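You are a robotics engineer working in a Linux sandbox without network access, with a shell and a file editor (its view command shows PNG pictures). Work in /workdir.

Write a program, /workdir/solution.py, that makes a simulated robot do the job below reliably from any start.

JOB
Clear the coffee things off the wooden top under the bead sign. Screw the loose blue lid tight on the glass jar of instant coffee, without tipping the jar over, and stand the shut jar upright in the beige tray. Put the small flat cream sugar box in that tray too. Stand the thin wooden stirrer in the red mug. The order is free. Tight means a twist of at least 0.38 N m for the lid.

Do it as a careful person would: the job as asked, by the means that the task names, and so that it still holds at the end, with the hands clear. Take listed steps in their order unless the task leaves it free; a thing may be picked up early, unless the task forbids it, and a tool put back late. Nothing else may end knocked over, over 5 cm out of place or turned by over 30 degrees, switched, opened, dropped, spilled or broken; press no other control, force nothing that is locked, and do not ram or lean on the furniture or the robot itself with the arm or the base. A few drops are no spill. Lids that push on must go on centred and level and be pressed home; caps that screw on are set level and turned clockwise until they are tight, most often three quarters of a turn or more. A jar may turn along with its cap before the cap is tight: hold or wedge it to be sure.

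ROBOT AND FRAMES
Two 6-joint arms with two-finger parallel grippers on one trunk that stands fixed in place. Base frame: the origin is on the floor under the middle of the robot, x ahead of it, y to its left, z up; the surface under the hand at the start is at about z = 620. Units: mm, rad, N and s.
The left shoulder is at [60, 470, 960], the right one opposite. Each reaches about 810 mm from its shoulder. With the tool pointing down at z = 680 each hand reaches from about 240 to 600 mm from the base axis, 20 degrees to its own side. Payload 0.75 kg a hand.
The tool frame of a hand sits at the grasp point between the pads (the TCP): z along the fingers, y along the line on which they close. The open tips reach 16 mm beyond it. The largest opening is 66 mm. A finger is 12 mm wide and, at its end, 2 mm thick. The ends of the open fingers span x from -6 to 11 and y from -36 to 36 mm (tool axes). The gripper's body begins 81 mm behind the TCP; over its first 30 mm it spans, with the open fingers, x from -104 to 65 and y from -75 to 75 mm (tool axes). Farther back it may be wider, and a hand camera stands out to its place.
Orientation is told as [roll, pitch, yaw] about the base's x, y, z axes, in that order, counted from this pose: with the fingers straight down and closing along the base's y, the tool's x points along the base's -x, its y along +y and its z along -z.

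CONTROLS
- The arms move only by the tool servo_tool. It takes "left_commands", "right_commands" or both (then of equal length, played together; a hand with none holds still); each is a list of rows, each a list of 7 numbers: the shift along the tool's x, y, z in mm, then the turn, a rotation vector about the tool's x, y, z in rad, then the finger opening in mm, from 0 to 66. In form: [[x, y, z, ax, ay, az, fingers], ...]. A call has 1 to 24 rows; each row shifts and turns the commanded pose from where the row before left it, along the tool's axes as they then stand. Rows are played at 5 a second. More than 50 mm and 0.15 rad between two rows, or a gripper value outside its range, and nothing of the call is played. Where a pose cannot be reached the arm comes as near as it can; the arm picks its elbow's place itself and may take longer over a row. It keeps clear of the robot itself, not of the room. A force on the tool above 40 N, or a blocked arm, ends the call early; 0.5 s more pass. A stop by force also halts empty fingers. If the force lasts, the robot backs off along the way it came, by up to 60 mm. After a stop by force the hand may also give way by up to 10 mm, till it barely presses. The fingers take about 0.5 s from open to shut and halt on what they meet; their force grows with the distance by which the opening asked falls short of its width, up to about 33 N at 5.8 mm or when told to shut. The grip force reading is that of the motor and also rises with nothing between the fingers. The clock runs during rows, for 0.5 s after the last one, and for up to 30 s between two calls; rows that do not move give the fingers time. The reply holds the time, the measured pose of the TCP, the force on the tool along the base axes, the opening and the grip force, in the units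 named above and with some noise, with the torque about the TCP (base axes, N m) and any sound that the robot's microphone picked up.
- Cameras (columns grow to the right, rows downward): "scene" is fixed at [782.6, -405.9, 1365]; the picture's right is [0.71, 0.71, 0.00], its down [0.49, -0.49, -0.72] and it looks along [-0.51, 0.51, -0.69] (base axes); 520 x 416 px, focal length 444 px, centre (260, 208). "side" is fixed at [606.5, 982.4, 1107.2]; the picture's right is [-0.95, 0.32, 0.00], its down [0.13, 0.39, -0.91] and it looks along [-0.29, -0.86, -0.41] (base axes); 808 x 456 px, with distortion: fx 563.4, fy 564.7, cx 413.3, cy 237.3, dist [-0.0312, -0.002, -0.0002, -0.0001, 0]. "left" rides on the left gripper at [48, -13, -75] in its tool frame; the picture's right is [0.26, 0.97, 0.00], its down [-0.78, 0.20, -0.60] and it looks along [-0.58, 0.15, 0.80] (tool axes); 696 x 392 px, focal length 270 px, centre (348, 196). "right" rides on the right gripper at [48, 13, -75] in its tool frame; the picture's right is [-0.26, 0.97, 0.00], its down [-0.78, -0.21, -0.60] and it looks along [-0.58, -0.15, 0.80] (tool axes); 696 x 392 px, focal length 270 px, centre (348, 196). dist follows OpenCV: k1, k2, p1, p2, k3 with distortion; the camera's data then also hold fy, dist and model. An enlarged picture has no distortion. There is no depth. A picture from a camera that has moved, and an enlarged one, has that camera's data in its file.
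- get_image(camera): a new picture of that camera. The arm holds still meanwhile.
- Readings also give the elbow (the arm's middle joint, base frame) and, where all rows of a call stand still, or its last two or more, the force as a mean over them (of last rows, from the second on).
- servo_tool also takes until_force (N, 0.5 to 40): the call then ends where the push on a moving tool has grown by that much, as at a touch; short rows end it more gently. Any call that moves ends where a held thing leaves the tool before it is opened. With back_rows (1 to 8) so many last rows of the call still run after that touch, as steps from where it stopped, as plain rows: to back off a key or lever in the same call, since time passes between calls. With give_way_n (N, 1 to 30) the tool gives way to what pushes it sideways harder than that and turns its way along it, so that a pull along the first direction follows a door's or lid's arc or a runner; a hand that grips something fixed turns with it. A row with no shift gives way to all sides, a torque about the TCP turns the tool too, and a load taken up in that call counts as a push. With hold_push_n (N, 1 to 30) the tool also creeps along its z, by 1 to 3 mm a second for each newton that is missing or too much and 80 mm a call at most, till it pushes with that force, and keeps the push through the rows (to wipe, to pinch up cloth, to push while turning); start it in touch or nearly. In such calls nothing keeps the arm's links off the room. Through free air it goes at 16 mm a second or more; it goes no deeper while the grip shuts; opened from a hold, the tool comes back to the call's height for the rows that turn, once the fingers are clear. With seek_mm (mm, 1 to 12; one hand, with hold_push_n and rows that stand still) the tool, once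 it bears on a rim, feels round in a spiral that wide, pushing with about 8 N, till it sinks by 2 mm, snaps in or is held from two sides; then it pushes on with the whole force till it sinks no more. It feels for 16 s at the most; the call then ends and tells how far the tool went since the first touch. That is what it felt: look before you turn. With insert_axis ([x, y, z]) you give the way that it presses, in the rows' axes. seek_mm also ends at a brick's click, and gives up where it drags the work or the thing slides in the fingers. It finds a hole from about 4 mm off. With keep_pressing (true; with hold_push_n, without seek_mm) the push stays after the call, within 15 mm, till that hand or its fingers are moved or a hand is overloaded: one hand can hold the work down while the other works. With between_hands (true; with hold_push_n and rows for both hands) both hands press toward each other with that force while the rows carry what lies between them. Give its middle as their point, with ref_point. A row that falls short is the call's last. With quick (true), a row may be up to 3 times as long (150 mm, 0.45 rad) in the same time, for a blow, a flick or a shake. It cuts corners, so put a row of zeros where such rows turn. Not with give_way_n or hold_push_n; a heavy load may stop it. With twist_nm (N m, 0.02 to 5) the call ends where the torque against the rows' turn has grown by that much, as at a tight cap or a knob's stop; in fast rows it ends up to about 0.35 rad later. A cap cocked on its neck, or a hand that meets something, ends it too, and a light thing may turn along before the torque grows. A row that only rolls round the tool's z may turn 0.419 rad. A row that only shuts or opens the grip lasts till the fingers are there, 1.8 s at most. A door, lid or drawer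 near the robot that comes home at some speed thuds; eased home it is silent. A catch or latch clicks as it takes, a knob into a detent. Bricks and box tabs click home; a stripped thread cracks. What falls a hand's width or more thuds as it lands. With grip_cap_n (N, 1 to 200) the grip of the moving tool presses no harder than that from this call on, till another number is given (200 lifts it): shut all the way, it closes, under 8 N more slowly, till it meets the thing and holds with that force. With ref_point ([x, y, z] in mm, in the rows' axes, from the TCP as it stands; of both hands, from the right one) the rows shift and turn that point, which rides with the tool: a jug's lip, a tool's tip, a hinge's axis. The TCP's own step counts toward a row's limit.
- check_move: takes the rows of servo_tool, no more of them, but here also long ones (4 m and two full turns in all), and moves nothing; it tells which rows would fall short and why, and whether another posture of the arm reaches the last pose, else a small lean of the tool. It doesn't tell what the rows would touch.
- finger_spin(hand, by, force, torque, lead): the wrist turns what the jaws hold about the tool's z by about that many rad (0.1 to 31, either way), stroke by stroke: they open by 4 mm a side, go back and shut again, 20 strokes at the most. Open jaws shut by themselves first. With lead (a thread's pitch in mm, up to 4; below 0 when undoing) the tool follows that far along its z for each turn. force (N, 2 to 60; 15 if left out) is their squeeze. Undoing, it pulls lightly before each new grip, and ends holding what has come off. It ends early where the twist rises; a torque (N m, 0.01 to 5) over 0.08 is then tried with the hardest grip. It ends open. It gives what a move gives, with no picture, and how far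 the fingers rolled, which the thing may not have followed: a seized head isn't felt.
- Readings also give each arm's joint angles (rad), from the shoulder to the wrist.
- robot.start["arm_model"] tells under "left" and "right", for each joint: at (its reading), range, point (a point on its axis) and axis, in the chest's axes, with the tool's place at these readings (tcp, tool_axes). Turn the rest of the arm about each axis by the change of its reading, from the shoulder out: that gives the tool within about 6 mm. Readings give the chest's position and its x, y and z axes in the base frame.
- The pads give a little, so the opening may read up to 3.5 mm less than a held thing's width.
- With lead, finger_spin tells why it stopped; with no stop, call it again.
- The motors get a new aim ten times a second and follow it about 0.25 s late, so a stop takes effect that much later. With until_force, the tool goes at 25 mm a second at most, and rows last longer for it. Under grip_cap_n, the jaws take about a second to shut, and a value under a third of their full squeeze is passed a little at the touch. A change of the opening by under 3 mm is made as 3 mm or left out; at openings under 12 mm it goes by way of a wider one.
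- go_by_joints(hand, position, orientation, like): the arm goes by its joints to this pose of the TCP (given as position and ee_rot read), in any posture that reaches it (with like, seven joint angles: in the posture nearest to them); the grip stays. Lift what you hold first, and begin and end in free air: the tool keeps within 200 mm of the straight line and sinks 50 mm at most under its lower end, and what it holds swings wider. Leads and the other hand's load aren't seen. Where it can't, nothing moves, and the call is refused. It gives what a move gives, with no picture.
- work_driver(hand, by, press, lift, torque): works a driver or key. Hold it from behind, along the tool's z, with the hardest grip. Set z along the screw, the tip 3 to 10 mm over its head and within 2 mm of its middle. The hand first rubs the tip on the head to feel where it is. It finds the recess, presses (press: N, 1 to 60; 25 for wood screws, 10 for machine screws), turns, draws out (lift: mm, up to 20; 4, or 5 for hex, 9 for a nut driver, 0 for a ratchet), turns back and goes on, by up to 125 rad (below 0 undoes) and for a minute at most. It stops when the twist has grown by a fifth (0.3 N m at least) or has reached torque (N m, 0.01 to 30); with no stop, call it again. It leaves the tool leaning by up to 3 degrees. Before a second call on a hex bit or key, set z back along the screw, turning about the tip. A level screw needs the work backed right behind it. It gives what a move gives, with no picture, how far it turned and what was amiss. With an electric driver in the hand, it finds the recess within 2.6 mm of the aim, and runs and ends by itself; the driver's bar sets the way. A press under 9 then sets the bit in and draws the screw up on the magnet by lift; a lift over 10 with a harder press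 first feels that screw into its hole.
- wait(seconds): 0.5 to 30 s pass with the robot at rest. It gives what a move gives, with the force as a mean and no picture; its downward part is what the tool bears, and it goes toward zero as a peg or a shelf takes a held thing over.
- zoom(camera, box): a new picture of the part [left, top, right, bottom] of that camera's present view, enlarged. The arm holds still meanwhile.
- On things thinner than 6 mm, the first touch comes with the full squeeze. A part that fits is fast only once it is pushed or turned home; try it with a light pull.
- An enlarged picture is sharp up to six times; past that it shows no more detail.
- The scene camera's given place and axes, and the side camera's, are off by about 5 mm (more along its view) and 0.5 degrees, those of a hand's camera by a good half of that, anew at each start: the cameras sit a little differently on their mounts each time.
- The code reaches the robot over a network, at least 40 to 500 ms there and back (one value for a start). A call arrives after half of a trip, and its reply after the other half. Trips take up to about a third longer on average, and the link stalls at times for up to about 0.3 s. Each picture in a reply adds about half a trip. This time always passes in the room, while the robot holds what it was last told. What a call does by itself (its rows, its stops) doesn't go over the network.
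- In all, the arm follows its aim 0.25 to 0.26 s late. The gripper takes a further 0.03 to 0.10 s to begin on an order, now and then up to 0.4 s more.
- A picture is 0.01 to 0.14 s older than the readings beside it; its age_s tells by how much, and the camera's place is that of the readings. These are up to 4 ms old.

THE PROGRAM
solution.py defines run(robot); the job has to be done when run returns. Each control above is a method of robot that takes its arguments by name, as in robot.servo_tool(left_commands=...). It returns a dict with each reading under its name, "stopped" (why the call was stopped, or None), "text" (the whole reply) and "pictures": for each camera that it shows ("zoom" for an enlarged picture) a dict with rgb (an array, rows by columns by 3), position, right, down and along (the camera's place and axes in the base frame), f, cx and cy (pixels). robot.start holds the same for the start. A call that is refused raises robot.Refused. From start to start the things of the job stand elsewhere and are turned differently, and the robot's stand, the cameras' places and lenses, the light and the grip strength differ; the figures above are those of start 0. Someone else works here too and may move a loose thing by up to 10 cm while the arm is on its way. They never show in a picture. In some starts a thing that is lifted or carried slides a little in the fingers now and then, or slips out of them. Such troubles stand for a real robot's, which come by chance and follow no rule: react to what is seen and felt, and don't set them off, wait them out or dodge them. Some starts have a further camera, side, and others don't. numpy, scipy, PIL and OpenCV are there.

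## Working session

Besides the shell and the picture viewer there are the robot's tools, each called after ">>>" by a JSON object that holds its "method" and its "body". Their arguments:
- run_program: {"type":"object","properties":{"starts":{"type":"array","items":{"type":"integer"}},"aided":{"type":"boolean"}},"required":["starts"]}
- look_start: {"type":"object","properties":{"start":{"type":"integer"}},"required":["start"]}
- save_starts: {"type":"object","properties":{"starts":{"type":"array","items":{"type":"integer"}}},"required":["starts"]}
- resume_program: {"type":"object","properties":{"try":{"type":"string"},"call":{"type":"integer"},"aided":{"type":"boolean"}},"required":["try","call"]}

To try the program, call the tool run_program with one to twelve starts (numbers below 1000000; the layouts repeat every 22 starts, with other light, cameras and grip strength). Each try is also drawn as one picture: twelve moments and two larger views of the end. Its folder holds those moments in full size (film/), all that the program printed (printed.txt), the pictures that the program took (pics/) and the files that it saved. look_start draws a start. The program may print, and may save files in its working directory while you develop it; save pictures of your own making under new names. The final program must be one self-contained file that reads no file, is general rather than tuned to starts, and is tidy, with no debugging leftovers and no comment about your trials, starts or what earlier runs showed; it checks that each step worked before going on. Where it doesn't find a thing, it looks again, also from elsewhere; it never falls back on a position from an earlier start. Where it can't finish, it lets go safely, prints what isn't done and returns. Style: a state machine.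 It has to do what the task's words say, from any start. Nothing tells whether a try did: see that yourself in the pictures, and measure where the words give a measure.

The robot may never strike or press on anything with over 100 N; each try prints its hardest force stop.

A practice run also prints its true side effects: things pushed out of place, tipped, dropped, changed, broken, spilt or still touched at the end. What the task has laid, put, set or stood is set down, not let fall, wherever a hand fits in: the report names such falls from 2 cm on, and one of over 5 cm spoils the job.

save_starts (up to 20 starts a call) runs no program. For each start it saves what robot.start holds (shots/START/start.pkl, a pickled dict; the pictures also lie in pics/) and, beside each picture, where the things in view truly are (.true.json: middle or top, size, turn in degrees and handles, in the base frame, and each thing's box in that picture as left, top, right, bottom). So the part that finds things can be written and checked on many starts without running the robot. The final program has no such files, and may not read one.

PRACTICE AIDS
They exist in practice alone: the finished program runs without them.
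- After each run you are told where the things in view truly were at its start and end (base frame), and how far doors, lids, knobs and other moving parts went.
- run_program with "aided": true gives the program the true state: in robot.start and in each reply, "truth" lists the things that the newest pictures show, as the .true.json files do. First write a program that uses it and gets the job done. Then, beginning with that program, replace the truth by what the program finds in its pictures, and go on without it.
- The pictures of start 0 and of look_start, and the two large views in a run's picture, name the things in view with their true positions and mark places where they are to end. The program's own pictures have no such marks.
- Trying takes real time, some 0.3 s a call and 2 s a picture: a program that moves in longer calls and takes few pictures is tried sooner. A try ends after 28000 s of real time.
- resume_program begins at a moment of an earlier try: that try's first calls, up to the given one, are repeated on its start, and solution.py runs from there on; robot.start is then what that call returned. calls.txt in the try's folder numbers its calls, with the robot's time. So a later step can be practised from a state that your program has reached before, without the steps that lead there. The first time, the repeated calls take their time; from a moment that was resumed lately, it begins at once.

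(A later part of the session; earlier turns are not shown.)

```bash
cd /workdir; cat src/20_camera.py
```

```text
# ----------------------------------------------------------------------------------------------------- cameras

def camera_axes(picture):
    u, _, v = np.linalg.svd(np.array([picture["right"], picture["down"], picture["along"]]).T)
    return u @ v


class Eye:
    """A hand camera: its stated mount on the tool, the mount's error, and how it renders the scene."""

    def __init__(self, arm, picture):
        self.arm = arm
        self.place = np.array([48.0, 13.0 * arm.chain.sign, -75.0])
        self.axes = arm.read_pose()[1].T @ camera_axes(picture)
        self.error = np.zeros(6)            # shift and turn of the true mount, in the tool's axes
        self.clear = None                   # pixels that the open fingers do not cover
        self.wood = None                    # colour of the wooden top

    def pose(self, q, chain, error):
        position, axes = chain.forward(q)
        return position + axes @ (self.place + error[:3]), axes @ from_rotvec(error[3:]) @ self.axes


class Shot:
    """A picture of a hand camera with the joint readings at which it was taken."""

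    def __init__(self, eye, picture):
        self.eye, self.rgb, self.focal = eye, picture["rgb"], picture["f"]
        self.centre = np.array([picture["cx"], picture["cy"]]) - 0.5
        axes = camera_axes(picture) @ eye.axes.T
        self.joints = eye.arm.joints((picture["position"] - axes @ eye.place, axes))
        self.known_tints = {}

    def camera(self):
        return self.eye.pose(self.joints, self.eye.arm.chain, self.eye.error)

    def rays(self, pixels):
        """Directions of pixels in the camera's axes."""
        return unit(np.c_[(pixels - self.centre) / self.focal, np.ones(len(pixels))])

    def project(self, points):
        position, axes = self.camera()
        local = (points - position) @ axes
        return self.centre + self.focal * local[..., :2] / np.maximum(local[..., 2:], 1e-3)

    def sample(self, image, pixels):
        """An image's values at a table of pixels, and which of these pixels are in sight."""
        pixels = pixels.clip(-1e4, 1e4).astype(np.float32)
        return (cv2.remap(image, pixels, None, cv2.INTER_LINEAR),
                cv2.remap(self.eye.clear, pixels, None, cv2.INTER_NEAREST) > 0)

    def tints(self, blur):
        """How much lighter, redder and yellower than the wood each pixel is, as logarithms."""
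        if blur not in self.known_tints:
            ratio = (cv2.GaussianBlur(self.rgb.astype(np.float32), (0, 0), blur) + 4) / (self.eye.wood + 4)
            red, green, blue = np.log(ratio, dtype=np.float32).transpose(2, 0, 1)
            self.known_tints[blur] = (red + green + blue) / 3, red - green, green - blue
        return self.known_tints[blur]


def learn_look(eye, shots):
    """Learns which pixels the fingers, dark in nearly all shots, leave clear, and the colour of the wood."""
    light = np.percentile([cv2.GaussianBlur(shot.rgb.max(2), (0, 0), 1.5) for shot in shots], 70, axis=0)
    bright = cv2.threshold(light.astype(np.uint8), 0, 1, cv2.THRESH_OTSU)[1]
    eye.clear = cv2.erode(bright, np.ones((9, 9), np.uint8))
    x, y = np.mgrid[300:680:4, -300:200:4]
    samples = [shot.sample(shot.rgb, shot.project(np.dstack([x, y, np.full(x.shape, TABLE)]))) for shot in shots]
    eye.wood = np.median(np.vstack([colours[seen] for colours, seen in samples]), axis=0)


class Calibration:
    """Finds the errors of both arms and of their cameras' mounts from features that the shots share.

    Matching rays have to meet, and most meet on the wooden top or on the floor.
    """
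    SPREAD = np.tile([0.02, 0.008, 0.008, 0.04, 0.04, 0.04, 3, 3, 3, 0.007, 0.007, 3, 3, 3, 0.005, 0.005, 0.005], 2)

    def __init__(self, arms, shots):
        self.arms, self.shots = arms, shots
        self.features = [self.detect(shot) for shot in shots]
        self.unknowns = np.zeros(len(self.SPREAD))
        self.pairs = None                   # for each match: its two shots, its two rays and its likely height

    @staticmethod
    def detect(shot):
        """Rays and looks of the strongest features on the wood and of those elsewhere, under their likely heights."""
        sift = cv2.SIFT_create(contrastThreshold=0.003, enable_precise_upscale=True)
        points, looks = sift.detectAndCompute(cv2.cvtColor(shot.rgb, cv2.COLOR_RGB2GRAY), shot.eye.clear)
        pixels, looks = np.array([point.pt for point in points]), np.sqrt(looks / looks.sum(1, keepdims=True))
        wood = cv2.erode((is_wood(*shot.tints(2.0)) > 0.3).astype(np.uint8), np.ones((9, 9), np.uint8))
        order = np.argsort([-point.response for point in points])
        on_wood = wood[pixels[order, 1].astype(int), pixels[order, 0].astype(int)] > 0
        groups = {TABLE: order[on_wood][:1000], 0.0: order[~on_wood][:1000]}
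        return {level: (shot.rays(pixels[group]), looks[group]) for level, group in groups.items() if len(group) > 1}

    def models(self, unknowns):
        return {arm: (Chain(arm.side, part[:11]), part[11:]) for arm, part in zip(self.arms, np.split(unknowns, 2))}

    def cameras(self, unknowns):
        models = self.models(unknowns)
        poses = [shot.eye.pose(shot.joints, *models[shot.eye.arm]) for shot in self.shots]
        return np.array([pose[0] for pose in poses]), np.array([pose[1] for pose in poses])

    def match(self, gate, ratio):
        """Pairs of features that look alike and whose rays pass within the angle gate of each other."""
        places, axes = self.cameras(self.unknowns)
        pairs = []
        for (i, j), level in itertools.product(itertools.combinations(range(len(self.shots)), 2), (TABLE, 0.0)):
            if level not in self.features[i] or level not in self.features[j]:
                continue
            (rays_i, looks_i), (rays_j, looks_j) = self.features[i][level], self.features[j][level]
            a, b, base = rays_i @ axes[i].T, rays_j @ axes[j].T, unit(places[j] - places[i])
            likeness = looks_i @ looks_j.T
            likeness *= np.abs(unit(np.cross(base, a)).astype(np.float32) @ b.T.astype(np.float32)) < gate
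            likeness *= (a @ base)[:, None] > b @ base - gate
            own, best = np.arange(len(a)), likeness.argmax(1)
            first, mutual = likeness[own, best], likeness.argmax(0)[best] == own
            likeness[own, best] = 0
            good = mutual & (first > 0.9) & (1 - first < ratio ** 2 * (1 - likeness.max(1)))
            pairs.append(np.c_[np.tile([i, j], (good.sum(), 1)), rays_i[good], rays_j[best[good]],
                               np.full(good.sum(), level)])
        self.pairs = np.vstack(pairs)

    def misses(self, unknowns):
        """For each pair, in pixels: how far its rays miss each other, and how far they miss its likely height."""
        places, axes = self.cameras(unknowns)
        (i, j), level = self.pairs[:, :2].astype(int).T, self.pairs[:, 8]
        a = np.einsum("nij,nj->ni", axes[i], self.pairs[:, 2:5])
        b = np.einsum("nij,nj->ni", axes[j], self.pairs[:, 5:8])
        across_a, across_b = np.cross(places[j] - places[i], a), np.cross(places[j] - places[i], b)
        gap = (across_a * b).sum(1) / np.sqrt((across_a ** 2 + across_b ** 2).sum(1))
        spot = sum(places[k] + ray * ((level - places[k, 2]) / np.minimum(ray[:, 2], -0.05))[:, None]
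                   for k, ray in ((i, a), (j, b))) / 2
        parallax = np.arccos((unit(spot - places[i]) * unit(spot - places[j])).sum(1).clip(-1, 1))
        depth = (parallax - np.arccos((a * b).sum(1).clip(-1, 1))) / np.sqrt(2)
        return np.array([gap, depth]) * self.shots[0].focal

    def improve(self, scale, with_levels):
        """One robust Gauss-Newton step, in which misses beyond scale count less and less."""
        misses = self.misses(self.unknowns)
        weights = np.cumprod(1 / (1 + (misses / scale) ** 2), axis=0) * [[1], [with_levels]] / max(0.5, scale / 2)
        slopes = np.array([((self.misses(self.unknowns + nudge) - misses) * weights).ravel() / 1e-3
                           for nudge in np.diag(self.SPREAD * 1e-3)])
        pull = slopes @ (misses * weights).ravel() + self.unknowns / self.SPREAD
        self.unknowns = self.unknowns - self.SPREAD * np.linalg.solve(slopes @ slopes.T + np.eye(len(pull)), pull)
        return (np.abs(misses[0]) < 0.7).mean()

    def apply(self):
        """Calibrates the arms and gives the share of the pairs that bear the result out."""
        self.match(0.25, 0.75)
        for scale in (20, 15, 10, 7, 5, 4, 3, 2, 2, 1.5, 1, 1):
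            self.improve(scale, False)
        self.match(0.012, 0.8)
        for scale in (4, 3, 2, 1.5, 1, 1, 0.7, 0.7, 0.5, 0.5, 0.5, 0.5):
            share = self.improve(scale, True)
        for arm, model in self.models(self.unknowns).items():
            arm.chain, arm.eye.error = model
        return share


# Views for the survey, as x, y outward, z, roll, pitch and yaw of the right hand; the left hand's are mirrored.
VIEWS = [(340, 260, 980, 0, 0.25, 0), (300, 170, 1000, 0.15, 0.2, 0.45), (450, 200, 960, 0, 0.1, -0.1),
         (400, 170, 910, -0.2, 0.35, -0.7), (330, 340, 900, 0.25, 0.1, -0.5), (470, 330, 1010, 0.35, 0.3, 0.5),
         (360, 250, 900, -0.15, -0.15, 1.1), (300, 330, 1000, 0.1, -0.2, 0.3)]


def view_pose(arm, view):
    x, y, z, roll, pitch, yaw = view
    sign = arm.chain.sign
    return np.array([x, 40.0 - sign * y, z]), tool_axes(sign * roll, pitch, sign * yaw)
```

```bash
cd /workdir; cat src/30_things.py
```

```text
# ------------------------------------------------------------------------------------------------------ things

def ramp(value, zero, one):
    return np.clip((value - zero) / (one - zero), 0, 1)


# Each of these rates pixels from 0 to 1 by their tints against the wood.

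def is_wood(light, red, yellow):
    return ramp(np.hypot(red, yellow), 0.09, 0.04) * ramp(yellow - red, 0.09, 0.05) * ramp(light, -0.6, -0.4)


def is_blue(light, red, yellow):
    return ramp(yellow, -0.15, -0.45) * ramp(light, -1.0, -0.7)


def is_red(light, red, yellow):
    return ramp(red, 0.05, 0.35)


def is_mug(light, red, yellow):
    grey = ramp(red, -0.04, -0.09) * ramp(yellow, -0.03, -0.08) * ramp(yellow, -0.35, -0.25) * ramp(light, -0.8, -0.5)
    return np.maximum(is_red(light, red, yellow), 0.6 * grey)


def is_coffee(light, red, yellow):
    return ramp(light, -0.2, -0.55) * ramp(red, 0.25, 0.1) * (1 - is_blue(light, red, yellow))


def is_cream(light, red, yellow):
    return ramp(red, -0.03, -0.09) * ramp(yellow, -0.01, -0.05) * ramp(yellow, -0.25, -0.15) * ramp(light, -0.2, 0.0)


def is_beige(light, red, yellow):
    return ramp(yellow - red, 0.04, 0.09) * ramp(light, -0.8, -0.5)


def is_straw(light, red, yellow):
    return ramp(yellow - red, 0.01, 0.06) * ramp(red, -0.11, -0.07) * ramp(light, -0.4, -0.2)


def is_dark(light, red, yellow):
    return -light


@dataclass(frozen=True)
class Look:
    """How a thing shows in a picture."""
    body: object                        # rates the pixels that may belong to it
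    edge: object                        # rates the pixels along its outline
    depth: float                        # that outline reaches so far down from its top
    inset: float = 0.0                  # and lies so far inside its footprint
    line: float = 0.0                   # width of the outline where it is a line, as that of glass is


@dataclass(frozen=True)
class Grip:
    """How a thing is held: the pads' height above its foot, the range of widths that they read, and so on."""
    height: float
    widths: tuple
    force: float = 200.0
    weight: float = 0.0
    opening: float = OPEN


@dataclass(frozen=True)
class Thing:
    """A prism over a rectangle with rounded corners: half its straight sides, and the corners' radius."""
    name: str
    half: tuple
    radius: float
    height: float
    look: Look = None
    grip: Grip = None
    x: float = 0.0
    y: float = 0.0
    foot: float = TABLE
    roll: float = 0.0
    pitch: float = 0.0
    yaw: float = 0.0

    @property
    def base(self):
        return np.array([self.x, self.y, self.foot])

    @property
    def top(self):
        return np.array([self.x, self.y, self.foot + self.height])

    @property
    def axes(self):
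        return from_rotvec([self.roll, self.pitch, 0]) @ rot_z(self.yaw)

    @property
    def is_round(self):
        return not any(self.half)

    @property
    def size(self):
        """Radius of the circle round its footprint."""
        return np.hypot(*self.half) + self.radius

    def at(self, point, **changes):
        return replace(self, x=float(point[0]), y=float(point[1]), **changes)

    def moved(self, by):
        """The thing after a small shift and turn about its foot, given as six numbers."""
        return self.at(self.base + by[:3], foot=self.foot + by[2],
                       roll=self.roll + by[3], pitch=self.pitch + by[4], yaw=self.yaw + by[5])

    def outside(self, points):
        """How far points lie outside its footprint; below zero inside."""
        beyond = np.abs((points[..., :2] - self.base[:2]) @ rot_z(self.yaw)[:2, :2]) - self.half
        return np.linalg.norm(np.maximum(beyond, 0), axis=-1) + np.minimum(beyond.max(-1), 0) - self.radius

    def ring(self, level, inset=0.0):
        """Points round its corners, so far above its foot."""
        angles = (np.arange(48) + 0.5) * np.pi / 24
        normals = np.c_[np.cos(angles), np.sin(angles)]
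        flat = np.sign(normals) * self.half + normals * (self.radius - inset)
        return np.c_[flat, np.full(48, level)] @ self.axes.T + self.base


LID = Thing("lid", (0, 0), 32.5, 26.0, Look(is_blue, is_blue, 26, 1.0), Grip(14.5, (61, 65.3)))
JAR = Thing("jar", (0, 0), 40.0, 163.0, Look(is_coffee, is_dark, 0, 11.8, 2.0), Grip(152, (55, 64), weight=4.5))
SHUT_JAR = Thing("jar", (0, 0), 40.0, 167.0, Look(is_coffee, is_blue, 24, 8.5), Grip(156, (61, 65.3), weight=4.5))
MUG = Thing("mug", (0, 0), 39.0, 95.0, Look(is_mug, is_red, 95))
HANDLE = Thing("handle", (14, 0), 7.0, 85.0)
BOX = Thing("sugar box", (29, 19), 1.0, 12.0, Look(is_cream, is_cream, 0, 0.8), Grip(9.5, (34, 63), force=7))
STIRRER = Thing("stirrer", (64, 4), 1.0, 4.0, Look(is_straw, is_straw, 4), Grip(6.5, (1.5, 12), force=15, opening=36))
TRAY = Thing("tray", (126, 96), 4.0, 40.0, Look(is_beige, is_beige, 40))
TRAY_WALL, TRAY_FLOOR, MUG_FLOOR = 8.0, TABLE + 4, TABLE + 6

CELL = 3.0
GRID = np.mgrid[150:790:CELL, -560:700:CELL].transpose(1, 2, 0)


def plan_view(shots, rate, level):
    """The mean rating that the shots give each cell of the grid at that height; near shots count more."""
    total, count = np.zeros(GRID.shape[:2], np.float32), np.full(GRID.shape[:2], 1e-6, np.float32)
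    points = np.dstack([GRID, np.full(GRID.shape[:2], level)])
    for shot in shots:
        rating, seen = shot.sample(rate(*shot.tints(1.0)), shot.project(points))
        weight = seen * np.minimum(1, 400 / np.linalg.norm(points - shot.camera()[0], axis=-1)) ** 3
        total += rating * weight
        count += weight
    return total / count


def average(view, mask):
    """The mean of a plan view over a mask, for each place of the mask."""
    return cv2.filter2D(view, -1, (mask / mask.sum()).astype(np.float32), borderType=cv2.BORDER_CONSTANT).clip(0)


def spot(thing, shots, tray=None):
    """The likeliest place of a thing and its score: filled with its colour, with bare ground round it."""
    def ground_view(is_ground):
        return plan_view(shots, lambda *tints: is_ground(*tints) * (1 - thing.look.body(*tints)), TABLE)

    levels = np.linspace(0, min(thing.height, 110), 3) if thing.height > 20 else [thing.height / 2]
    body = np.mean([plan_view(shots, thing.look.body, TABLE + level) for level in levels], axis=0)
    ground = np.where(tray.outside(GRID) < 0, ground_view(is_beige), ground_view(is_wood)) if tray else ground_view(is_wood)
    reach = (thing.size + 24) // CELL * CELL
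    cells = np.mgrid[-reach:reach + 1:CELL, -reach:reach + 1:CELL].transpose(1, 2, 0)
    allowed = (GRID[..., 0] > 220) & (GRID[..., 0] < 730)
    best = 0.0, thing
    for yaw in [0.0] if thing.is_round else np.arange(0, np.pi, np.pi / 40):
        outside = thing.at((0, 0), yaw=yaw).outside(cells)
        around = (outside > 4) & (outside < 20)
        one_side = cells @ heading(yaw + np.pi / 2)[:2] > 0
        sides = [around & one_side, around & ~one_side] if thing.height < 20 else [around]
        bare = np.min([average(ground, side) for side in sides], axis=0)
        score = average(body, outside < 0) * bare ** (0.5 if thing.size < 100 else 0.15)
        cell = np.unravel_index((score * allowed).argmax(), score.shape)
        if score[cell] > best[0]:
            foot = TRAY_FLOOR if tray and tray.outside(GRID[cell]) < 0 else TABLE
            best = float(score[cell]), thing.at(GRID[cell], yaw=yaw, foot=foot)
    return best


def outline(thing, shot):
    """Points of a thing on its outline in a shot, and the outline's outward normals there."""
    corners = np.vstack([thing.ring(thing.height - down, thing.look.inset) for down in (0, thing.look.depth)])
    hull = corners[cv2.convexHull(shot.project(corners).astype(np.float32), returnPoints=False)[:, 0]]
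    hull = np.vstack([hull, hull[:1]])
    sides = np.diff(shot.project(hull), axis=0)
    run = np.r_[0, np.linalg.norm(sides, axis=1).cumsum()]
    marks = (np.arange(120) + 0.5) / 120 * run[-1]
    normals = unit(sides[np.searchsorted(run, marks) - 1] @ [[0, -1], [1, 0]])
    return np.array([np.interp(marks, run, coordinate) for coordinate in hull.T]).T, normals


def refine(thing, shots, span=8.0, ways=None):
    """Moves a thing till its outline lies on the edges in the shots; tells what share of it does.

    The ways are the shifts and turns that it may make, each of about 1 mm; if not given, those on the table.
    """
    if ways is None:
        ways = np.eye(6)[:2] if thing.is_round else np.diag([1, 1, 0, 0, 0, 1 / thing.size])[[0, 1, 5]]
    images = [thing.look.edge(*shot.tints(0.7)) for shot in shots]
    reach = 10 if len(ways) < 3 else 6
    step = span / reach
    while step > 0.1:
        trials = np.array(list(itertools.product(np.arange(-reach, reach + 1) * step, repeat=len(ways)))) @ ways
        contrasts = []
        for shot, image in zip(shots, images):
            points, normals = outline(thing, shot)
            pixels = shot.project(points + trials[:, None, :3] + np.cross(trials[:, None, 3:], points - thing.base))
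            scale = shot.focal / np.linalg.norm(thing.top - shot.camera()[0])
            across = normals * max(1.5, max(step, thing.look.line) * scale)
            (inner, on, outer), seen = zip(*(shot.sample(image, pixels + side * across) for side in (-1, 0, 1)))
            contrast = np.minimum(on - np.maximum(inner, outer), 0.4) if thing.look.line else inner - outer
            contrasts.append(contrast[:, np.all(seen, axis=(0, 1))])
        contrast = np.hstack(contrasts)
        if contrast.shape[1] < 40:
            return 0.0, thing
        best = contrast.sum(1).argmax()
        thing, step, reach = thing.moved(trials[best]), step / 3, 3
    return float((contrast[best] > 0.12).mean()), thing


def in_space(thing, shot):
    """Ways for refine in which a thing also nears or leaves the camera."""
    sight = thing.top - shot.camera()[0]
    return np.c_[[[1, 0, 0], [0, 1, 0], sight / abs(sight[2])], np.zeros((3, 3))]


def shares(rate, shots, points):
    """For each shot that shows most of the points, their mean rating."""
    samples = (shot.sample(rate(*shot.tints(1.0)), shot.project(points)[None]) for shot in shots)
    return [float(rating[seen].mean()) for rating, seen in samples if seen.mean() > 0.5]


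def core(thing, levels, inset):
    """Points that fill a thing at these heights above its foot, up to so far from its side."""
    cells = thing.base + np.mgrid[-160:161:4, -160:161:4, 0:1].reshape(3, -1).T
    return np.vstack([cells[thing.outside(cells) < -inset] + UP * level for level in levels])


def has_gone(thing, shots):
    """Whether bare wood shows where a thing stood."""
    points = core(thing, np.array([0.2, 0.8]) * min(thing.height, 95), 9)
    return max(shares(is_wood, shots, points), default=0) > 0.25


def locate(thing, shots, tray=None):
    """The thing where the shots show it, on the wood or in the tray, or None."""
    score, thing = spot(thing, shots, tray)
    quality, thing = (1.0, thing) if thing.look.line else refine(thing, shots, max(8.0, 0.6 * thing.height, thing.size / 4))
    print(f"   {thing.name} {thing.foot:.0f} score {score:.2f} quality {quality:.2f} {thing.base.round(1)}")  # DEV
    return thing if score > 0.2 and quality > 0.55 else None


def find_handle(mug, shots):
    """The handle, where the shots show the most red beside the mug."""
    yaws = np.arange(36) * np.pi / 18
    points = np.array([[mug.base + out * heading(yaw) + UP * level for out in (56, 64, 72) for level in range(20, 80, 6)]
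                       for yaw in yaws])
    redness = np.zeros(len(yaws))
    for shot in shots:
        red = is_red(*shot.tints(1.0))
        cv2.fillConvexPoly(red, shot.project(outline(replace(mug, radius=43), shot)[0]).round().astype(np.int32), 0)
        rating, seen = shot.sample(red, shot.project(points))
        redness += (rating * seen).mean(1)
    return HANDLE.at(mug.base + 57 * heading(yaws[redness.argmax()]), yaw=yaws[redness.argmax()])


def find_lid_on(jar, shots):
    """The lid if it lies or sits on the jar, else None."""
    quality, lid = refine(LID.at(jar.base, foot=jar.top[2] - 11), shots, 16, np.eye(6)[:3])
    print(f"   lid on jar quality {quality:.2f} {lid.base.round(1)}")  # DEV
    return lid if quality > 0.45 else None


def holds_stirrer(mug, shots):
    """Whether the stirrer shows against the grey inside of the mug."""
    straw = shares(is_straw, shots, core(mug, [mug.height], 9))
    print("   in mug", np.round(straw, 2))  # DEV
    return np.median(straw or [0]) > 0.03
```

```bash
cd /workdir; cat src/40_plans.py
```

```text
# ------------------------------------------------------------------------------------------------------- plans

HIGH = 880.0                        # above this height the hands are clear of all things
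MARGINS = (24.0, 12.0, 4.0)         # clearances to plan with, the safest first
LEANS = (0.0, 0.2, 0.35, 0.5, 0.6, 0.7, 0.85, 1.0)
LIFTS = ((18, 34, 58, 85), (120, 190, 260))
SWINGS = sorted(np.arange(-7, 8) * 0.38, key=abs)
FURNITURE = [Thing("robot's bench", (140, 700), 0.0, 212.0, x=38), Thing("drawers", (100, 900), 0.0, 275.0, x=875),
             Thing("coffee machine", (150, 150), 0.0, 285.0, x=710, y=-530)]
SPOTS = np.mgrid[305:530:15, -40:330:15].reshape(2, -1).T        # where things may be put down for a while

# Balls that cover the hand, as x, y, z and radius in the tool's axes; for a finger, y counts from its pad.
PALM = np.array([[0, y, -98, 18] for y in (-58, -30, 0, 30, 58)]
                + [[50, -10, -85, 18], [50, 10, -85, 18], [28, 0, -108, 22], [-45, 0, -106, 25], [-82, 0, -108, 26],
                   [0, 0, -140, 42], [0, 0, -200, 40]], float)
FINGER = np.array([[0, 2, 11, 5], [0, 4, -4, 10], [0, 6, -28, 16], [0, 8, -58, 21]], float)


def way_in(chain, thing, stance):
    """The stances that lead to a grasp: from high up to a close view, and on to the thing.

    Round things nearly fill the open fingers, which therefore come down beside them and slide over them.
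    """
    beside = shifted(stance, -22 * chain.forward_of(stance))
    view = shifted(beside, -85 * chain.pose_of(stance)[1][:, 2])
    return [raised(view, max(0.0, HIGH - view[2])), view, beside if thing.is_round else raised(stance, 25), stance]


def way_to_wedge(chain, jar):
    """The stances in which the nearly level fingers come in under the lid, astride the jar's shoulder."""
    stance = np.array([jar.x, jar.y, jar.foot, 1.35, 0.0])
    return [shifted(stance, UP * height - short * chain.forward_of(stance))
            for short, height in ((135, 250), (80, 200), (50, 137), (8, 136.5))]


def middle_grasps(thing, leans=LEANS):
    return [np.array([thing.x, thing.y, thing.foot + thing.grip.height, lean, swing])
            for lean in leans for swing in SWINGS]


def box_grasps(chain, box):
    """Stances for the box, the best first.  Far off it may be taken askew, by its near part or across its length."""
    ranked = set()
    turns = ((0, 0, 0), (0, 0.28, 0.4), (0, 0.52, 0.9), (np.pi / 2, 0, 1.2), (np.pi / 2, 0.12, 1.8))
    for (across, askew, cost), sign, end, short, lean in itertools.product(turns, (1, -1), (0, np.pi), (0, 11), LEANS):
        facing = box.yaw + across + end
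        pinch = box.base + UP * box.grip.height - short * heading(facing)
        ranked.add((cost + lean + short / 30, *pinch, lean, wrap(facing + sign * askew - chain.azimuth(pinch))))
    return np.array(sorted(ranked))[:, 1:]


@dataclass
class Transfer:
    """A plan to take a thing in one stance, lift it, and leave it in another stance."""
    arm: Arm
    thing: Thing
    pick: np.ndarray
    lift: float
    place: np.ndarray
    target: Thing

    def legs(self):
        """The ways on which the thing is carried.  From one to the next, high up, the arm goes by its joints."""
        level = self.pick[2] + self.lift
        up, down = [self.pick, raised(self.pick, self.lift)], [raised(self.place, level - self.place[2]), self.place]
        return [up, down] if level > HIGH else [up + down]


@dataclass
class Capping:
    """A plan to take the lid in this stance and screw it on the jar."""
    pick: np.ndarray


@dataclass
class Tightening:
    """A plan to take the lid on the jar in this stance, wedge the jar and turn the lid tight."""
    pick: np.ndarray


class Room:
    """The things that are in the way, and the moves that clear them by a margin."""

    def __init__(self, things, margin):
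        self.things, self.margin = list(things), margin

    def without(self, *things):
        return Room([other for other in self.things if other.name not in {thing.name for thing in things}], self.margin)

    def changed(self, thing):
        return Room([*self.without(thing).things, thing], self.margin)

    def sideways(self, points):
        """For each thing: how far points lie beside it, and the height of its top.  Of the tray, the wall counts."""
        for thing in self.things + FURNITURE:
            out = thing.outside(points)
            yield np.maximum(out, -out - TRAY_WALL if thing.name == TRAY.name else 0), thing.top[2]

    def has_space(self, thing):
        """Whether a thing can stand at its place, which is in the tray if its foot is."""
        in_tray = any(other.name == TRAY.name and other.outside(thing.base) < 0 for other in self.things)
        return (in_tray == (thing.foot == TRAY_FLOOR)
                and all(out > thing.size + self.margin for out, _ in self.without(thing).sideways(thing.base)))

    def admits(self, arm, stances, opening=OPEN):
        """Whether the arm can pass through these stances."""
        path, q = [], np.zeros(6)
        for stance in between(stances, 30):
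            pose = arm.chain.pose_of(stance)
            q = arm.chain.inverse(pose, q)
            if not arm.chain.allows(pose, q, self.margin / 2):
                return False
            path.append((pose, q))
        fingers = FINGER + [0, opening / 2, 0, 0]
        hand = np.vstack([PALM, fingers, fingers * [1, -1, 1, 1]])
        balls = []
        for (position, axes), q in path:
            elbow, wrist = arm.chain.links(q)[1][2:4]
            balls.append(np.vstack([position + hand[:, :3] @ axes.T, wrist + np.outer([0.2, 0.45], elbow - wrist)]))
        balls, radii = np.array(balls), np.r_[hand[:, 3], 38, 38]
        return all((np.hypot(out, np.maximum(balls[..., 2] - top, 0)) > radii + self.margin).all()
                   for out, top in self.sideways(balls))

    def can_grasp(self, arm, thing, stance):
        way = way_in(arm.chain, thing, stance)
        return all(self.without(thing).admits(arm, part, thing.grip.opening) for part in (way[-1:], way))

    def grasps(self, arm, thing, lean):
        """The stances with this lean in which the arm can take or leave a thing by its middle."""
        return (stance for stance in middle_grasps(thing, [lean]) if self.can_grasp(arm, thing, stance))

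    def least_lift(self, thing, end):
        """By how much a thing has to be lifted to clear what lies on the straight way to end."""
        crossed = [top for out, top in self.without(thing).sideways(np.linspace(thing.base, end[:3], 60))
                   if out.min() < thing.size + max(self.margin, 10)]
        return max([thing.foot, *crossed]) - thing.foot + 12

    def can_do(self, plan):
        first, *others = plan.legs()
        return all(self.without(plan.thing).admits(plan.arm, leg, plan.thing.grip.opening)
                   for leg in [way_in(plan.arm.chain, plan.thing, plan.pick) + first, *others])

    def transfer(self, arm, thing, stances, targets):
        """A plan that takes a thing in the first possible of the stances to the first possible target, or None.

        Low ways come first, so that what slips out does not fall far.
        """
        picks = {}
        for stance in stances:
            if len(picks.get(stance[3], ())) < 2 and self.can_grasp(arm, thing, stance):
                picks.setdefault(stance[3], []).append(stance)
        for lifts, lean, target in itertools.product(LIFTS, picks, targets):
            enough = [lift for lift in lifts if lift >= self.least_lift(thing, target.base)]
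            places = self.grasps(arm, target, lean) if enough else ()
            for lift, place, pick in itertools.product(enough, places, picks[lean]):
                plan = Transfer(arm, thing, pick, lift, place, target)
                if self.can_do(plan):
                    return plan
        return None

    def spots(self, thing, near):
        """The thing at each free spot of the table, the closest to near first."""
        placed = (thing.at(point, foot=TABLE) for point in sorted(SPOTS, key=lambda point: apart(point, near)))
        return [other for other in placed if self.has_space(other)]

    def spots_in(self, tray, thing, side):
        """The thing at each free spot in the tray, beginning at the end that lies toward side."""
        best = tray.base + 58 * heading(tray.yaw) * np.sign(heading(tray.yaw) @ side)
        points = tray.base + np.mgrid[-84:85:14, -42:43:14, 0:1].reshape(3, -1).T @ rot_z(tray.yaw).T
        placed = (thing.at(point, foot=TRAY_FLOOR) for point in sorted(points, key=lambda point: apart(point, best)))
        return [other for other in placed if self.has_space(other)]


class Planner:
    """Chooses how to do each part of the job, from where the things are.  Each choice is None if there is no way."""
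    BENCH = (365.0, 95.0)               # about here both hands can best work on the jar

    def __init__(self, link, things, margin):
        self.left, self.right = link.arms
        self.things, self.room = things, Room(things.values(), margin)

    def is_handy(self, thing):
        """Whether the upright left hand has room to work above a thing."""
        return apart(thing.base, self.left.chain.shoulder) < 545 - self.room.margin / 2

    def box_to_tray(self):
        box = self.things[BOX.name]
        spots = self.room.spots_in(self.things[TRAY.name], box, heading(-np.pi / 3))
        return self.room.transfer(self.left, box, box_grasps(self.left.chain, box), spots)

    def box_relay(self):
        """Brings the box to where the left hand can take it with ease."""
        box = self.things[BOX.name]
        spots = [spot for spot in self.room.spots(box, self.BENCH)
                 if self.is_handy(spot) and apart(box.base, self.BENCH) > apart(spot.base, self.BENCH) + 25]
        plans = (self.room.transfer(arm, box, box_grasps(arm.chain, box), spots) for arm in (self.left, self.right))
        return next(filter(None, plans), None)

    def suits_capping(self, jar, margin):
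        """Whether the left hand can turn a lid on the jar at this place while the right one wedges it."""
        way = way_to_wedge(self.right.chain, jar)
        shoulder_angle = self.right.chain.inverse(self.right.chain.pose_of(way[-1]))[1]
        return (jar.foot == TABLE and apart(jar.base, self.left.chain.shoulder) < 540 - margin
                and shoulder_angle < 1.11 - margin / 800
                and Room(self.room.things, margin).without(JAR, LID).admits(self.right, way))

    def lid_grasp(self, room=None, lid=None):
        """The stance in which the left hand takes the lid upright."""
        lid, room = lid or self.things[LID.name], room or self.room
        return next((room.without(JAR) if lid.foot > TRAY_FLOOR else room).grasps(self.left, lid, 0.0), None)

    def lid_relay(self, room=None):
        """Brings the lid to where the left hand can take it upright."""
        lid, room = self.things[LID.name], room or self.room
        spots = [spot for spot in room.spots(lid, lid.base) if self.is_handy(spot)
                 and apart(spot.base, lid.base) > 10 and self.lid_grasp(room, spot) is not None]
        plans = [room.transfer(arm, lid, middle_grasps(lid), spots) for arm in (self.left, self.right)]
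        return min(filter(None, plans), key=lambda plan: plan.lift / 100 + plan.pick[3], default=None)

    def jar_shift(self):
        """Brings the jar to where it can be capped and does not block the lid."""
        jar = self.things[JAR.name]
        spots = [spot for spot in self.room.spots(jar, self.BENCH) if self.suits_capping(spot, self.room.margin)]
        for spot in spots:
            plan = (self.room.transfer(self.left, jar, middle_grasps(jar), [spot])
                    or self.room.transfer(self.right, jar, middle_grasps(jar), [spot]))
            room = self.room.changed(spot)
            if plan and (LID.name not in self.things or self.lid_grasp(room) is not None or self.lid_relay(room)):
                return plan
        return None

    def lid_to_jar(self):
        """The next step toward a tight lid."""
        jar = self.things[JAR.name]
        if not self.suits_capping(jar, self.room.margin / 2 - 3):
            return self.jar_shift()
        if LID.name not in self.things:
            swing = self.right.chain.azimuth(jar.base) - self.left.chain.azimuth(jar.base) - 0.75
            return Tightening(np.array([jar.x, jar.y, jar.foot + jar.grip.height, 0.0, swing]))
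        pick = self.lid_grasp()
        return Capping(pick) if pick is not None else self.lid_relay() or self.jar_shift()

    def jar_to_tray(self):
        jar = self.things[JAR.name]
        spots = self.room.spots_in(self.things[TRAY.name], jar, heading(2 * np.pi / 3))
        return self.room.transfer(self.left, jar, middle_grasps(jar), spots)

    def stirrer_to_mug(self):
        """Takes the stirrer by one end and tips the hand till the other end hangs into the mug."""
        stirrer, mug = self.things[STIRRER.name], self.things[MUG.name]
        for tipping, arm, lean, end in itertools.product((1.45, 1.3, 1.15), (self.right, self.left),
                                                         (-0.35, -0.15, 0.0, 0.2), (0, np.pi)):
            pinch = stirrer.base + 52 * heading(stirrer.yaw + end) + UP * stirrer.grip.height
            pick = np.array([*pinch, lean, wrap(stirrer.yaw + end - arm.chain.azimuth(pinch))])
            for swing in SWINGS if self.room.can_grasp(arm, stirrer, pick) else ():
                place = np.array([mug.x, mug.y, MUG_FLOOR + 4 + 117 * np.sin(tipping), lean + tipping, swing])
                place = shifted(place, 72 * np.cos(tipping) * arm.chain.forward_of(place))
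                plan = Transfer(arm, stirrer, pick, 300, place, stirrer.at(mug.base, foot=MUG_FLOOR))
                if self.room.can_do(plan):
                    return plan
        return None
```

```bash
cd /workdir; cat src/50_skills.py src/60_job.py
```

```text
# ------------------------------------------------------------------------------------------------------ skills

REST = {"left": np.array([300, 400, 960, 0.45, -0.97]), "right": np.array([330, -330, 960, 0.45, 0.85])}
TIGHT = 0.55                        # N m; the twist to reach, well over the 0.38 asked for


def taken_along(chain, stance, before, after):
    """The stance for a thing that stands a little differently than was thought."""
    turn = after.yaw - before.yaw
    pads = after.base + rot_z(turn) @ (stance[:3] - before.base)
    return np.array([*pads, stance[3], stance[4] + turn + chain.azimuth(stance) - chain.azimuth(pads)])


def turned(pose, centre, angle):
    """A pose after a turn about the upright through centre."""
    return centre + rot_z(angle) @ (pose[0] - centre), rot_z(angle) @ pose[1]


class Hands:
    """What the hands can do with the things as these were last seen.  A skill that fails raises Setback."""

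    def __init__(self, link):
        self.link, self.things = link, {}
        self.left, self.right = link.arms
        self.borne = None               # the plan that would put back what a hand has lifted

    def watch(self, *held):
        """Makes sure that the bigger things still stand where they were seen."""
        shots = [arm.shoot() for arm in self.link.arms]
        for name in {JAR.name, MUG.name, TRAY.name} - {thing.name for thing in held}:
            print("   watch", name, np.round(shares(is_wood, shots, core(self.things[name], np.array([0.2, 0.8]) * min(self.things[name].height, 95), 9)), 2), end="")  # DEV
            if has_gone(self.things[name], shots):
                raise Setback(f"the {name} has been moved")

    @staticmethod
    def look_at(thing, shots, span, ways=None):
        quality, seen = refine(thing, shots, span, ways)
        print(f"   look {thing.name} q {quality:.2f} d {(seen.base - thing.base).round(1)} tilt {seen.roll:.3f} {seen.pitch:.3f}")  # DEV
        if quality < 0.4:
            raise Setback(f"the {thing.name} is not where it was expected")
        return seen

    @staticmethod
    def holds(arm, thing):
        return thing.grip.widths[0] < arm.width() < thing.grip.widths[1]

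    def take(self, arm, thing, stance):
        """Grasps a thing after a close look at it; gives the thing as seen and the stance as taken."""
        gate, view, _, _ = way_in(arm.chain, thing, stance)
        arm.opening = thing.grip.opening
        arm.go(gate)
        self.watch()
        arm.move(view, rest=1)
        seen = self.look_at(thing, [arm.shoot()], 12)
        stance = taken_along(arm.chain, stance, thing, seen)
        entry = way_in(arm.chain, seen, stance)[2]
        arm.move(entry, step=20)
        arm.settle(arm.chain.pose_of(entry))
        arm.move(stance, step=5, free=False)
        print("   at grasp", (arm.stance() - stance).round(2), arm.reading("force"))  # DEV
        arm.grip(0, thing.grip.force)
        print("   width", arm.width(), arm.reading("grip_force"))  # DEV
        if not self.holds(arm, thing):
            raise Setback(f"the fingers missed the {thing.name}")
        return seen, stance

    def lift(self, arm, thing, level):
        arm.load = -thing.grip.weight
        stance = arm.stance()
        arm.move(raised(stance, level - stance[2]), step=8 if thing.grip.weight else 25)
        if not self.holds(arm, thing):
            raise Setback(f"the {thing.name} slipped out of the fingers")

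    def bring(self, plan):
        """Lifts what the hand holds and takes it to above its place."""
        level = plan.pick[2] + plan.lift
        self.lift(plan.arm, plan.thing, level)
        above = raised(plan.place, level - plan.place[2])
        if level > HIGH:
            plan.arm.go(above)
        else:
            plan.arm.move(above, step=20)
        if not self.holds(plan.arm, plan.thing):
            raise Setback(f"the {plan.thing.name} slipped out of the fingers")

    def set_down(self, arm, stance):
        arm.move(raised(stance, 10), step=18)
        arm.settle(arm.chain.pose_of(raised(stance, 10)), tolerance=2.5, tries=2)
        self.borne, arm.load = None, 0.0
        arm.move(raised(stance, -1), step=3, rest=1, free=False)
        print("   set down", (arm.stance() - stance).round(2), arm.reading("force"))  # DEV

    def withdraw(self, arm, opening=OPEN):
        """Lets go, draws the hand back along its fingers, lifts it and sends it to its rest."""
        arm.load = 0.0
        if arm.opening < opening:
            arm.grip(opening)
        stance = arm.stance()
        if stance[2] < HIGH - 10:
            back = shifted(stance, -45 * arm.pose()[1][:, 2])
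            arm.move(back, step=12, free=False)
            arm.move(raised(back, max(0.0, HIGH - back[2])))
        arm.go(REST[arm.side])
        if arm.opening < OPEN:
            arm.grip(OPEN)

    def transfer(self, plan):
        seen, pick = self.take(plan.arm, plan.thing, plan.pick)
        self.borne = Transfer(plan.arm, seen, pick, plan.lift, pick, seen)
        self.bring(plan)
        self.watch(plan.thing)
        self.set_down(plan.arm, plan.place)
        self.withdraw(plan.arm, plan.thing.grip.opening)

    def let_go(self):
        """Puts back what is still held, and brings both hands to rest."""
        plan, self.borne = self.borne, None
        if plan and self.holds(plan.arm, plan.thing):
            self.bring(plan)
            self.set_down(plan.arm, plan.place)
        for arm in (self.right, self.left):
            self.withdraw(arm, plan.thing.grip.opening if plan else OPEN)

    # The lid

    def cap(self, plan):
        """Takes the lid, hooks it over the jar's rim and runs it down the thread."""
        arm, jar, lid = self.left, self.things[JAR.name], self.things[LID.name]
        jar = self.measure_jar(arm, jar) if lid.foot <= TRAY_FLOOR else jar
        lid, pick = self.take(arm, lid, plan.pick)
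        self.borne = Transfer(arm, lid, pick, 830 - pick[2], pick, lid)
        self.lift(arm, lid, 830)
        arm.move(np.array([jar.x, jar.y, 830, 0, 2.65]), step=25, rest=1)
        self.watch()
        hold = self.measure_hold(arm)
        self.hook(arm, jar, hold)
        self.borne = None
        self.run_down(arm, hold)
        self.withdraw(arm)

    def measure_jar(self, arm, jar):
        """The jar as close looks at its rim from two sides show it."""
        sightings = []
        for swing in (-1.2, 1.6):
            view = np.array([jar.x, jar.y, HIGH, 0, swing])
            view = shifted(view, -22 * arm.chain.forward_of(view))
            arm.go(view)
            sightings.append(self.look_at(jar, [arm.shoot()], 12).base)
        if apart(*sightings) > 5:
            raise Setback("the looks at the jar do not agree")
        return jar.at(np.mean(sightings, axis=0))

    def measure_hold(self, arm):
        """The middle of the held lid's mouth, and the lid's axes, in the tool's axes."""
        shot = arm.shoot()
        position, axes = arm.pose()
        mouth = position + (PAD + LID.grip.height) * axes[:, 2]
        between_pads = np.array([[*axes[:, 0], 0, 0, 0], [*axes[:, 2], 0, 0, 0], [0, 0, 0, *axes[:, 1] / 30]])
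        lid = refine(LID.at(mouth, foot=mouth[2]), [shot], 12, between_pads)[1]
        lid = self.look_at(lid, [shot], 3, in_space(lid, shot))
        print("   hold", (axes.T @ (lid.base - position)).round(1))  # DEV
        if np.linalg.norm(lid.base - mouth) > 7 or np.hypot(lid.roll, lid.pitch) > 0.15:
            raise Setback("the lid has slid in the fingers")
        return axes.T @ (lid.base - position), axes.T @ lid.axes

    @staticmethod
    def hook(arm, jar, hold):
        """Dips one edge of the lid beside the rim, draws it against the neck and levels the lid over the neck."""
        outward = heading(arm.chain.azimuth(jar.base))
        level = arm.pose()[1] @ hold[1]
        level = rot_z(np.arctan2(level[1, 0], level[0, 0]))

        def pose(tilt, aside, depth):
            axes = from_rotvec(-tilt * outward) @ level @ hold[1].T
            mouth = jar.top + aside * np.cross(UP, outward) + UP * (30 * np.sin(tilt) - depth)
            return mouth - axes @ hold[0], axes

        arm.line(pose(0.25, 7, -3), step=12)
        arm.settle(pose(0.25, 7, -3))
        dip = [(0.25, 7, depth) for depth in (0, 3, 5)]
        draw = [(0.25, aside, 5) for aside in np.linspace(7, -4, 6)]
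        flatten = [(0.25 * (1 - part), -4, 5 + 2 * part) for part in np.linspace(0, 1, 8)]
        arm.follow([pose(*step) for step in dip + draw + flatten], free=False)
        arm.follow([pose(0, *step) for step in ((-2, 8), (0, 10), (0, 13), (0, 16), (0, 19))], rest=1, free=False)
        position, axes = arm.pose()
        depth = jar.top[2] - (position + axes @ hold[0])[2]
        print("   hooked depth %.1f" % depth, (position - pose(0, 0, 19)[0]).round(1), arm.reading("force"))  # DEV
        if depth < 15:
            raise Setback("the lid did not go over the neck")

    @staticmethod
    def run_down(arm, hold):
        """Presses the lid down and turns it till the jar turns along."""
        start = arm.pose()
        centre = start[0] + start[1] @ hold[0]
        arm.press([start] * 3, (5, 10, 15))
        print("   pressed", (arm.pose()[0] - start[0]).round(1), arm.reading("force"))  # DEV
        poses = [turned((start[0] - UP * min(3.0, 0.64 * angle), start[1]), centre, -angle)
                 for angle in np.linspace(0.1, 5.3, 44)]
        stopped = arm.press(poses, 15)
        print("   run down", (arm.pose()[0] - poses[-1][0]).round(1), arm.reading("force"), arm.reading("ft_torque"), (arm.joints() - arm.chain.inverse(poses[-1]) - arm.lead).round(3))  # DEV
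        if stopped:
            raise Setback(f"the left arm was stopped: {stopped}")
        arm.press([poses[-1]] * 2, (7, 0))

    def tighten(self, plan):
        """Holds the lid, wedges the jar with the other hand and turns the lid till the twist says that it is tight."""
        gate, near, _, _ = way_to_wedge(self.right.chain, self.things[JAR.name])
        self.right.go(gate)
        jar, pick = self.take(self.left, self.things[JAR.name], plan.pick)
        try:
            wedge = self.wedge(jar)
            self.twist(jar, pick, wedge)
        finally:
            self.right.load = 0.0
            self.right.move(*way_to_wedge(self.right.chain, jar)[:1:-1], step=6, free=False)
            self.right.move(near, gate, step=20)
        self.withdraw(self.right)
        self.withdraw(self.left)

    def wedge(self, jar):
        """Sets the right hand's open fingers on the jar's shoulder, clear of the lid, and gives that pose."""
        arm = self.right
        arm.move(*way_to_wedge(arm.chain, jar)[1:3], step=15, rest=1)
        shot = arm.shoot()
        jar = self.look_at(jar, [shot], 6, np.eye(6)[:3])
        _, _, entry, astride = way_to_wedge(arm.chain, jar)
        arm.move(shifted(entry, 20 * arm.chain.forward_of(entry)), step=7)
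        arm.settle(arm.chain.pose_of(shifted(entry, 20 * arm.chain.forward_of(entry))))
        arm.move(astride, step=5, free=False)
        print("   astride", (arm.stance() - astride).round(1), arm.reading("force"))  # DEV
        arm.move(raised(astride, -6), step=2, free=False)
        print("   down", (arm.stance() - astride).round(1), arm.reading("force"))  # DEV
        return arm.chain.pose_of(raised(astride, -6))

    def twist(self, jar, pick, wedge):
        left = self.left
        for _ in range(12):
            start = left.pose()
            left.press([start] * 3, (6, 12, 18))
            stopped = self.right.press([wedge] * 3, (4, 8, 12), rest=1)
            print("   wedged", (self.right.pose()[0] - wedge[0]).round(1), self.right.reading("force"), stopped)  # DEV
            stopped = stopped or left.press([turned(start, jar.base, -0.02 * row) for row in range(1, 25)], 18,
                                            twist_nm=TIGHT)
            print("   twist %.3f" % (pick[4] - left.stance()[4]), left.reading("ft_torque"), self.right.reading("force"), stopped)  # DEV
            if stopped and "torque" in stopped:
                return
            if stopped:
                raise Setback(f"tightening was stopped: {stopped}")
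            left.press([left.pose()], 0)
            left.grip(OPEN)
            left.move(pick, free=False)
            left.grip(0)
        raise Setback("the lid does not get tight")


# ----------------------------------------------------------------------------------------------- state machine

MAX_DEV = 2  # DEV
class Job:
    """The state machine.  Each state is a method that returns the next state, or None at the end."""
    TRIES = 7                           # for each kind of step
    SETBACKS = 25                       # in all

    def __init__(self, robot):
        self.link = Link(robot)
        self.hands = Hands(self.link)
        self.things = {}
        self.calibrated = False
        self.tight = False
        self.plan = None
        self.tries = Counter()

    def run(self):
        state = self.calibrate
        while state:
            try:
                state = state()
            except Setback as setback:
                print(f"Setback: {setback}.")
                self.tries[Setback] += 1
                if self.tries[Setback] > MAX_DEV: return  # DEV
                state = self.recover if self.tries[Setback] <= self.SETBACKS else self.give_up

    def photograph(self, views):
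        shots = []
        for number, view in enumerate(views):
            for arm in self.link.arms:
                if number == 0:
                    arm.jump(view_pose(arm, view))
                arm.line(view_pose(arm, view), rest=1)
            shots += [arm.shoot() for arm in self.link.arms]
        return shots

    def recognise(self, shots):
        """Finds the things in the shots and tells whether it found them all."""
        tray = locate(TRAY, shots)
        jar, mug = locate(JAR, shots, tray), locate(MUG, shots)
        lid = (jar and find_lid_on(jar, shots)) or locate(LID, shots, tray)
        shut = bool(jar and lid and jar.foot + 130 < lid.foot < jar.foot + 149)
        if mug and holds_stirrer(mug, shots):
            stirrer = STIRRER.at(mug.base, foot=MUG_FLOOR)
        else:
            stirrer = locate(STIRRER, shots, tray)
        if shut:
            jar, lid = SHUT_JAR.at(lid.base, foot=jar.foot), None
        found = [tray, jar, mug, mug and find_handle(mug, shots), lid, locate(BOX, shots, tray), stirrer]
        self.things = self.hands.things = {thing.name: thing for thing in found if thing}
        return len(self.things) + shut == len(found)

    def undone(self):
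        """The parts of the job that the last look did not show to be done."""
        def is_at(thing, foot):
            return thing.name in self.things and self.things[thing.name].foot == foot

        parts = {"screw the lid tight": self.tight and LID.name not in self.things,
                 "stand the jar in the tray": is_at(JAR, TRAY_FLOOR),
                 "put the sugar box in the tray": is_at(BOX, TRAY_FLOOR),
                 "stand the stirrer in the mug": is_at(STIRRER, MUG_FLOOR)}
        return [part for part, done in parts.items() if not done]

    def choices(self):
        """The kinds of step that are due, each with a margin to plan it with, the most welcome first."""
        things = self.things
        if not {JAR.name, MUG.name, TRAY.name} <= set(things):
            return
        box_due = BOX.name in things and things[BOX.name].foot != TRAY_FLOOR
        shut = things[JAR.name].height == SHUT_JAR.height
        if box_due:
            yield from itertools.product([Planner.box_to_tray], MARGINS[:2])
        if not (shut and self.tight) and (shut or LID.name in things):
            yield from itertools.product([Planner.lid_to_jar], MARGINS)
        elif shut and things[JAR.name].foot != TRAY_FLOOR:
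            yield from itertools.product([Planner.jar_to_tray], MARGINS)
        if box_due:
            yield from itertools.product([Planner.box_relay, Planner.box_to_tray], MARGINS)
        if STIRRER.name in things and things[STIRRER.name].foot != MUG_FLOOR:
            yield from itertools.product([Planner.stirrer_to_mug], MARGINS)

    # The states

    def calibrate(self):
        shots = self.photograph(VIEWS)
        for arm in self.link.arms:
            learn_look(arm.eye, [shot for shot in shots if shot.eye is arm.eye])
        if Calibration(self.link.arms, shots).apply() < 0.6:
            raise Setback("the pictures do not fit together")
        self.calibrated = True
        return self.decide if self.recognise(shots) else self.survey

    def survey(self):
        """Looks at the top again, and from further places as long as a thing is missing."""
        shots = []
        for views in (VIEWS[:4], VIEWS[4:]):
            shots += self.photograph(views)
            if self.recognise(shots):
                break
        return self.decide

    def decide(self):
        for arm in self.link.arms:
            arm.go(REST[arm.side])
        for step, margin in self.choices():
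            self.plan = self.tries[step] < self.TRIES and step(Planner(self.link, self.things, margin))
            if self.plan:
                print("STEP", self.link.reply["time_s"], step.__name__, margin, type(self.plan).__name__, self.plan.pick.round(2), *([self.plan.arm.side, self.plan.thing.name, self.plan.lift, self.plan.place.round(2)] if isinstance(self.plan, Transfer) else []))  # DEV
                self.tries[step] += 1
                return {Transfer: self.transfer, Capping: self.cap, Tightening: self.tighten}[type(self.plan)]
        return self.finish

    def transfer(self):
        self.hands.transfer(self.plan)
        return self.survey

    def cap(self):
        self.tight = False
        self.hands.cap(self.plan)
        return self.survey

    def tighten(self):
        self.hands.tighten(self.plan)
        self.tight = True
        return self.survey

    def recover(self):
        self.hands.let_go()
        return self.survey if self.calibrated else self.calibrate

    def give_up(self):
        with contextlib.suppress(Setback):
            self.hands.let_go()
        return self.finish

    def finish(self):
        undone = self.undone()
        print("Not done: " + "; ".join(undone) + "." if undone else "The job is done.")


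def run(robot):
    Job(robot).run()
```

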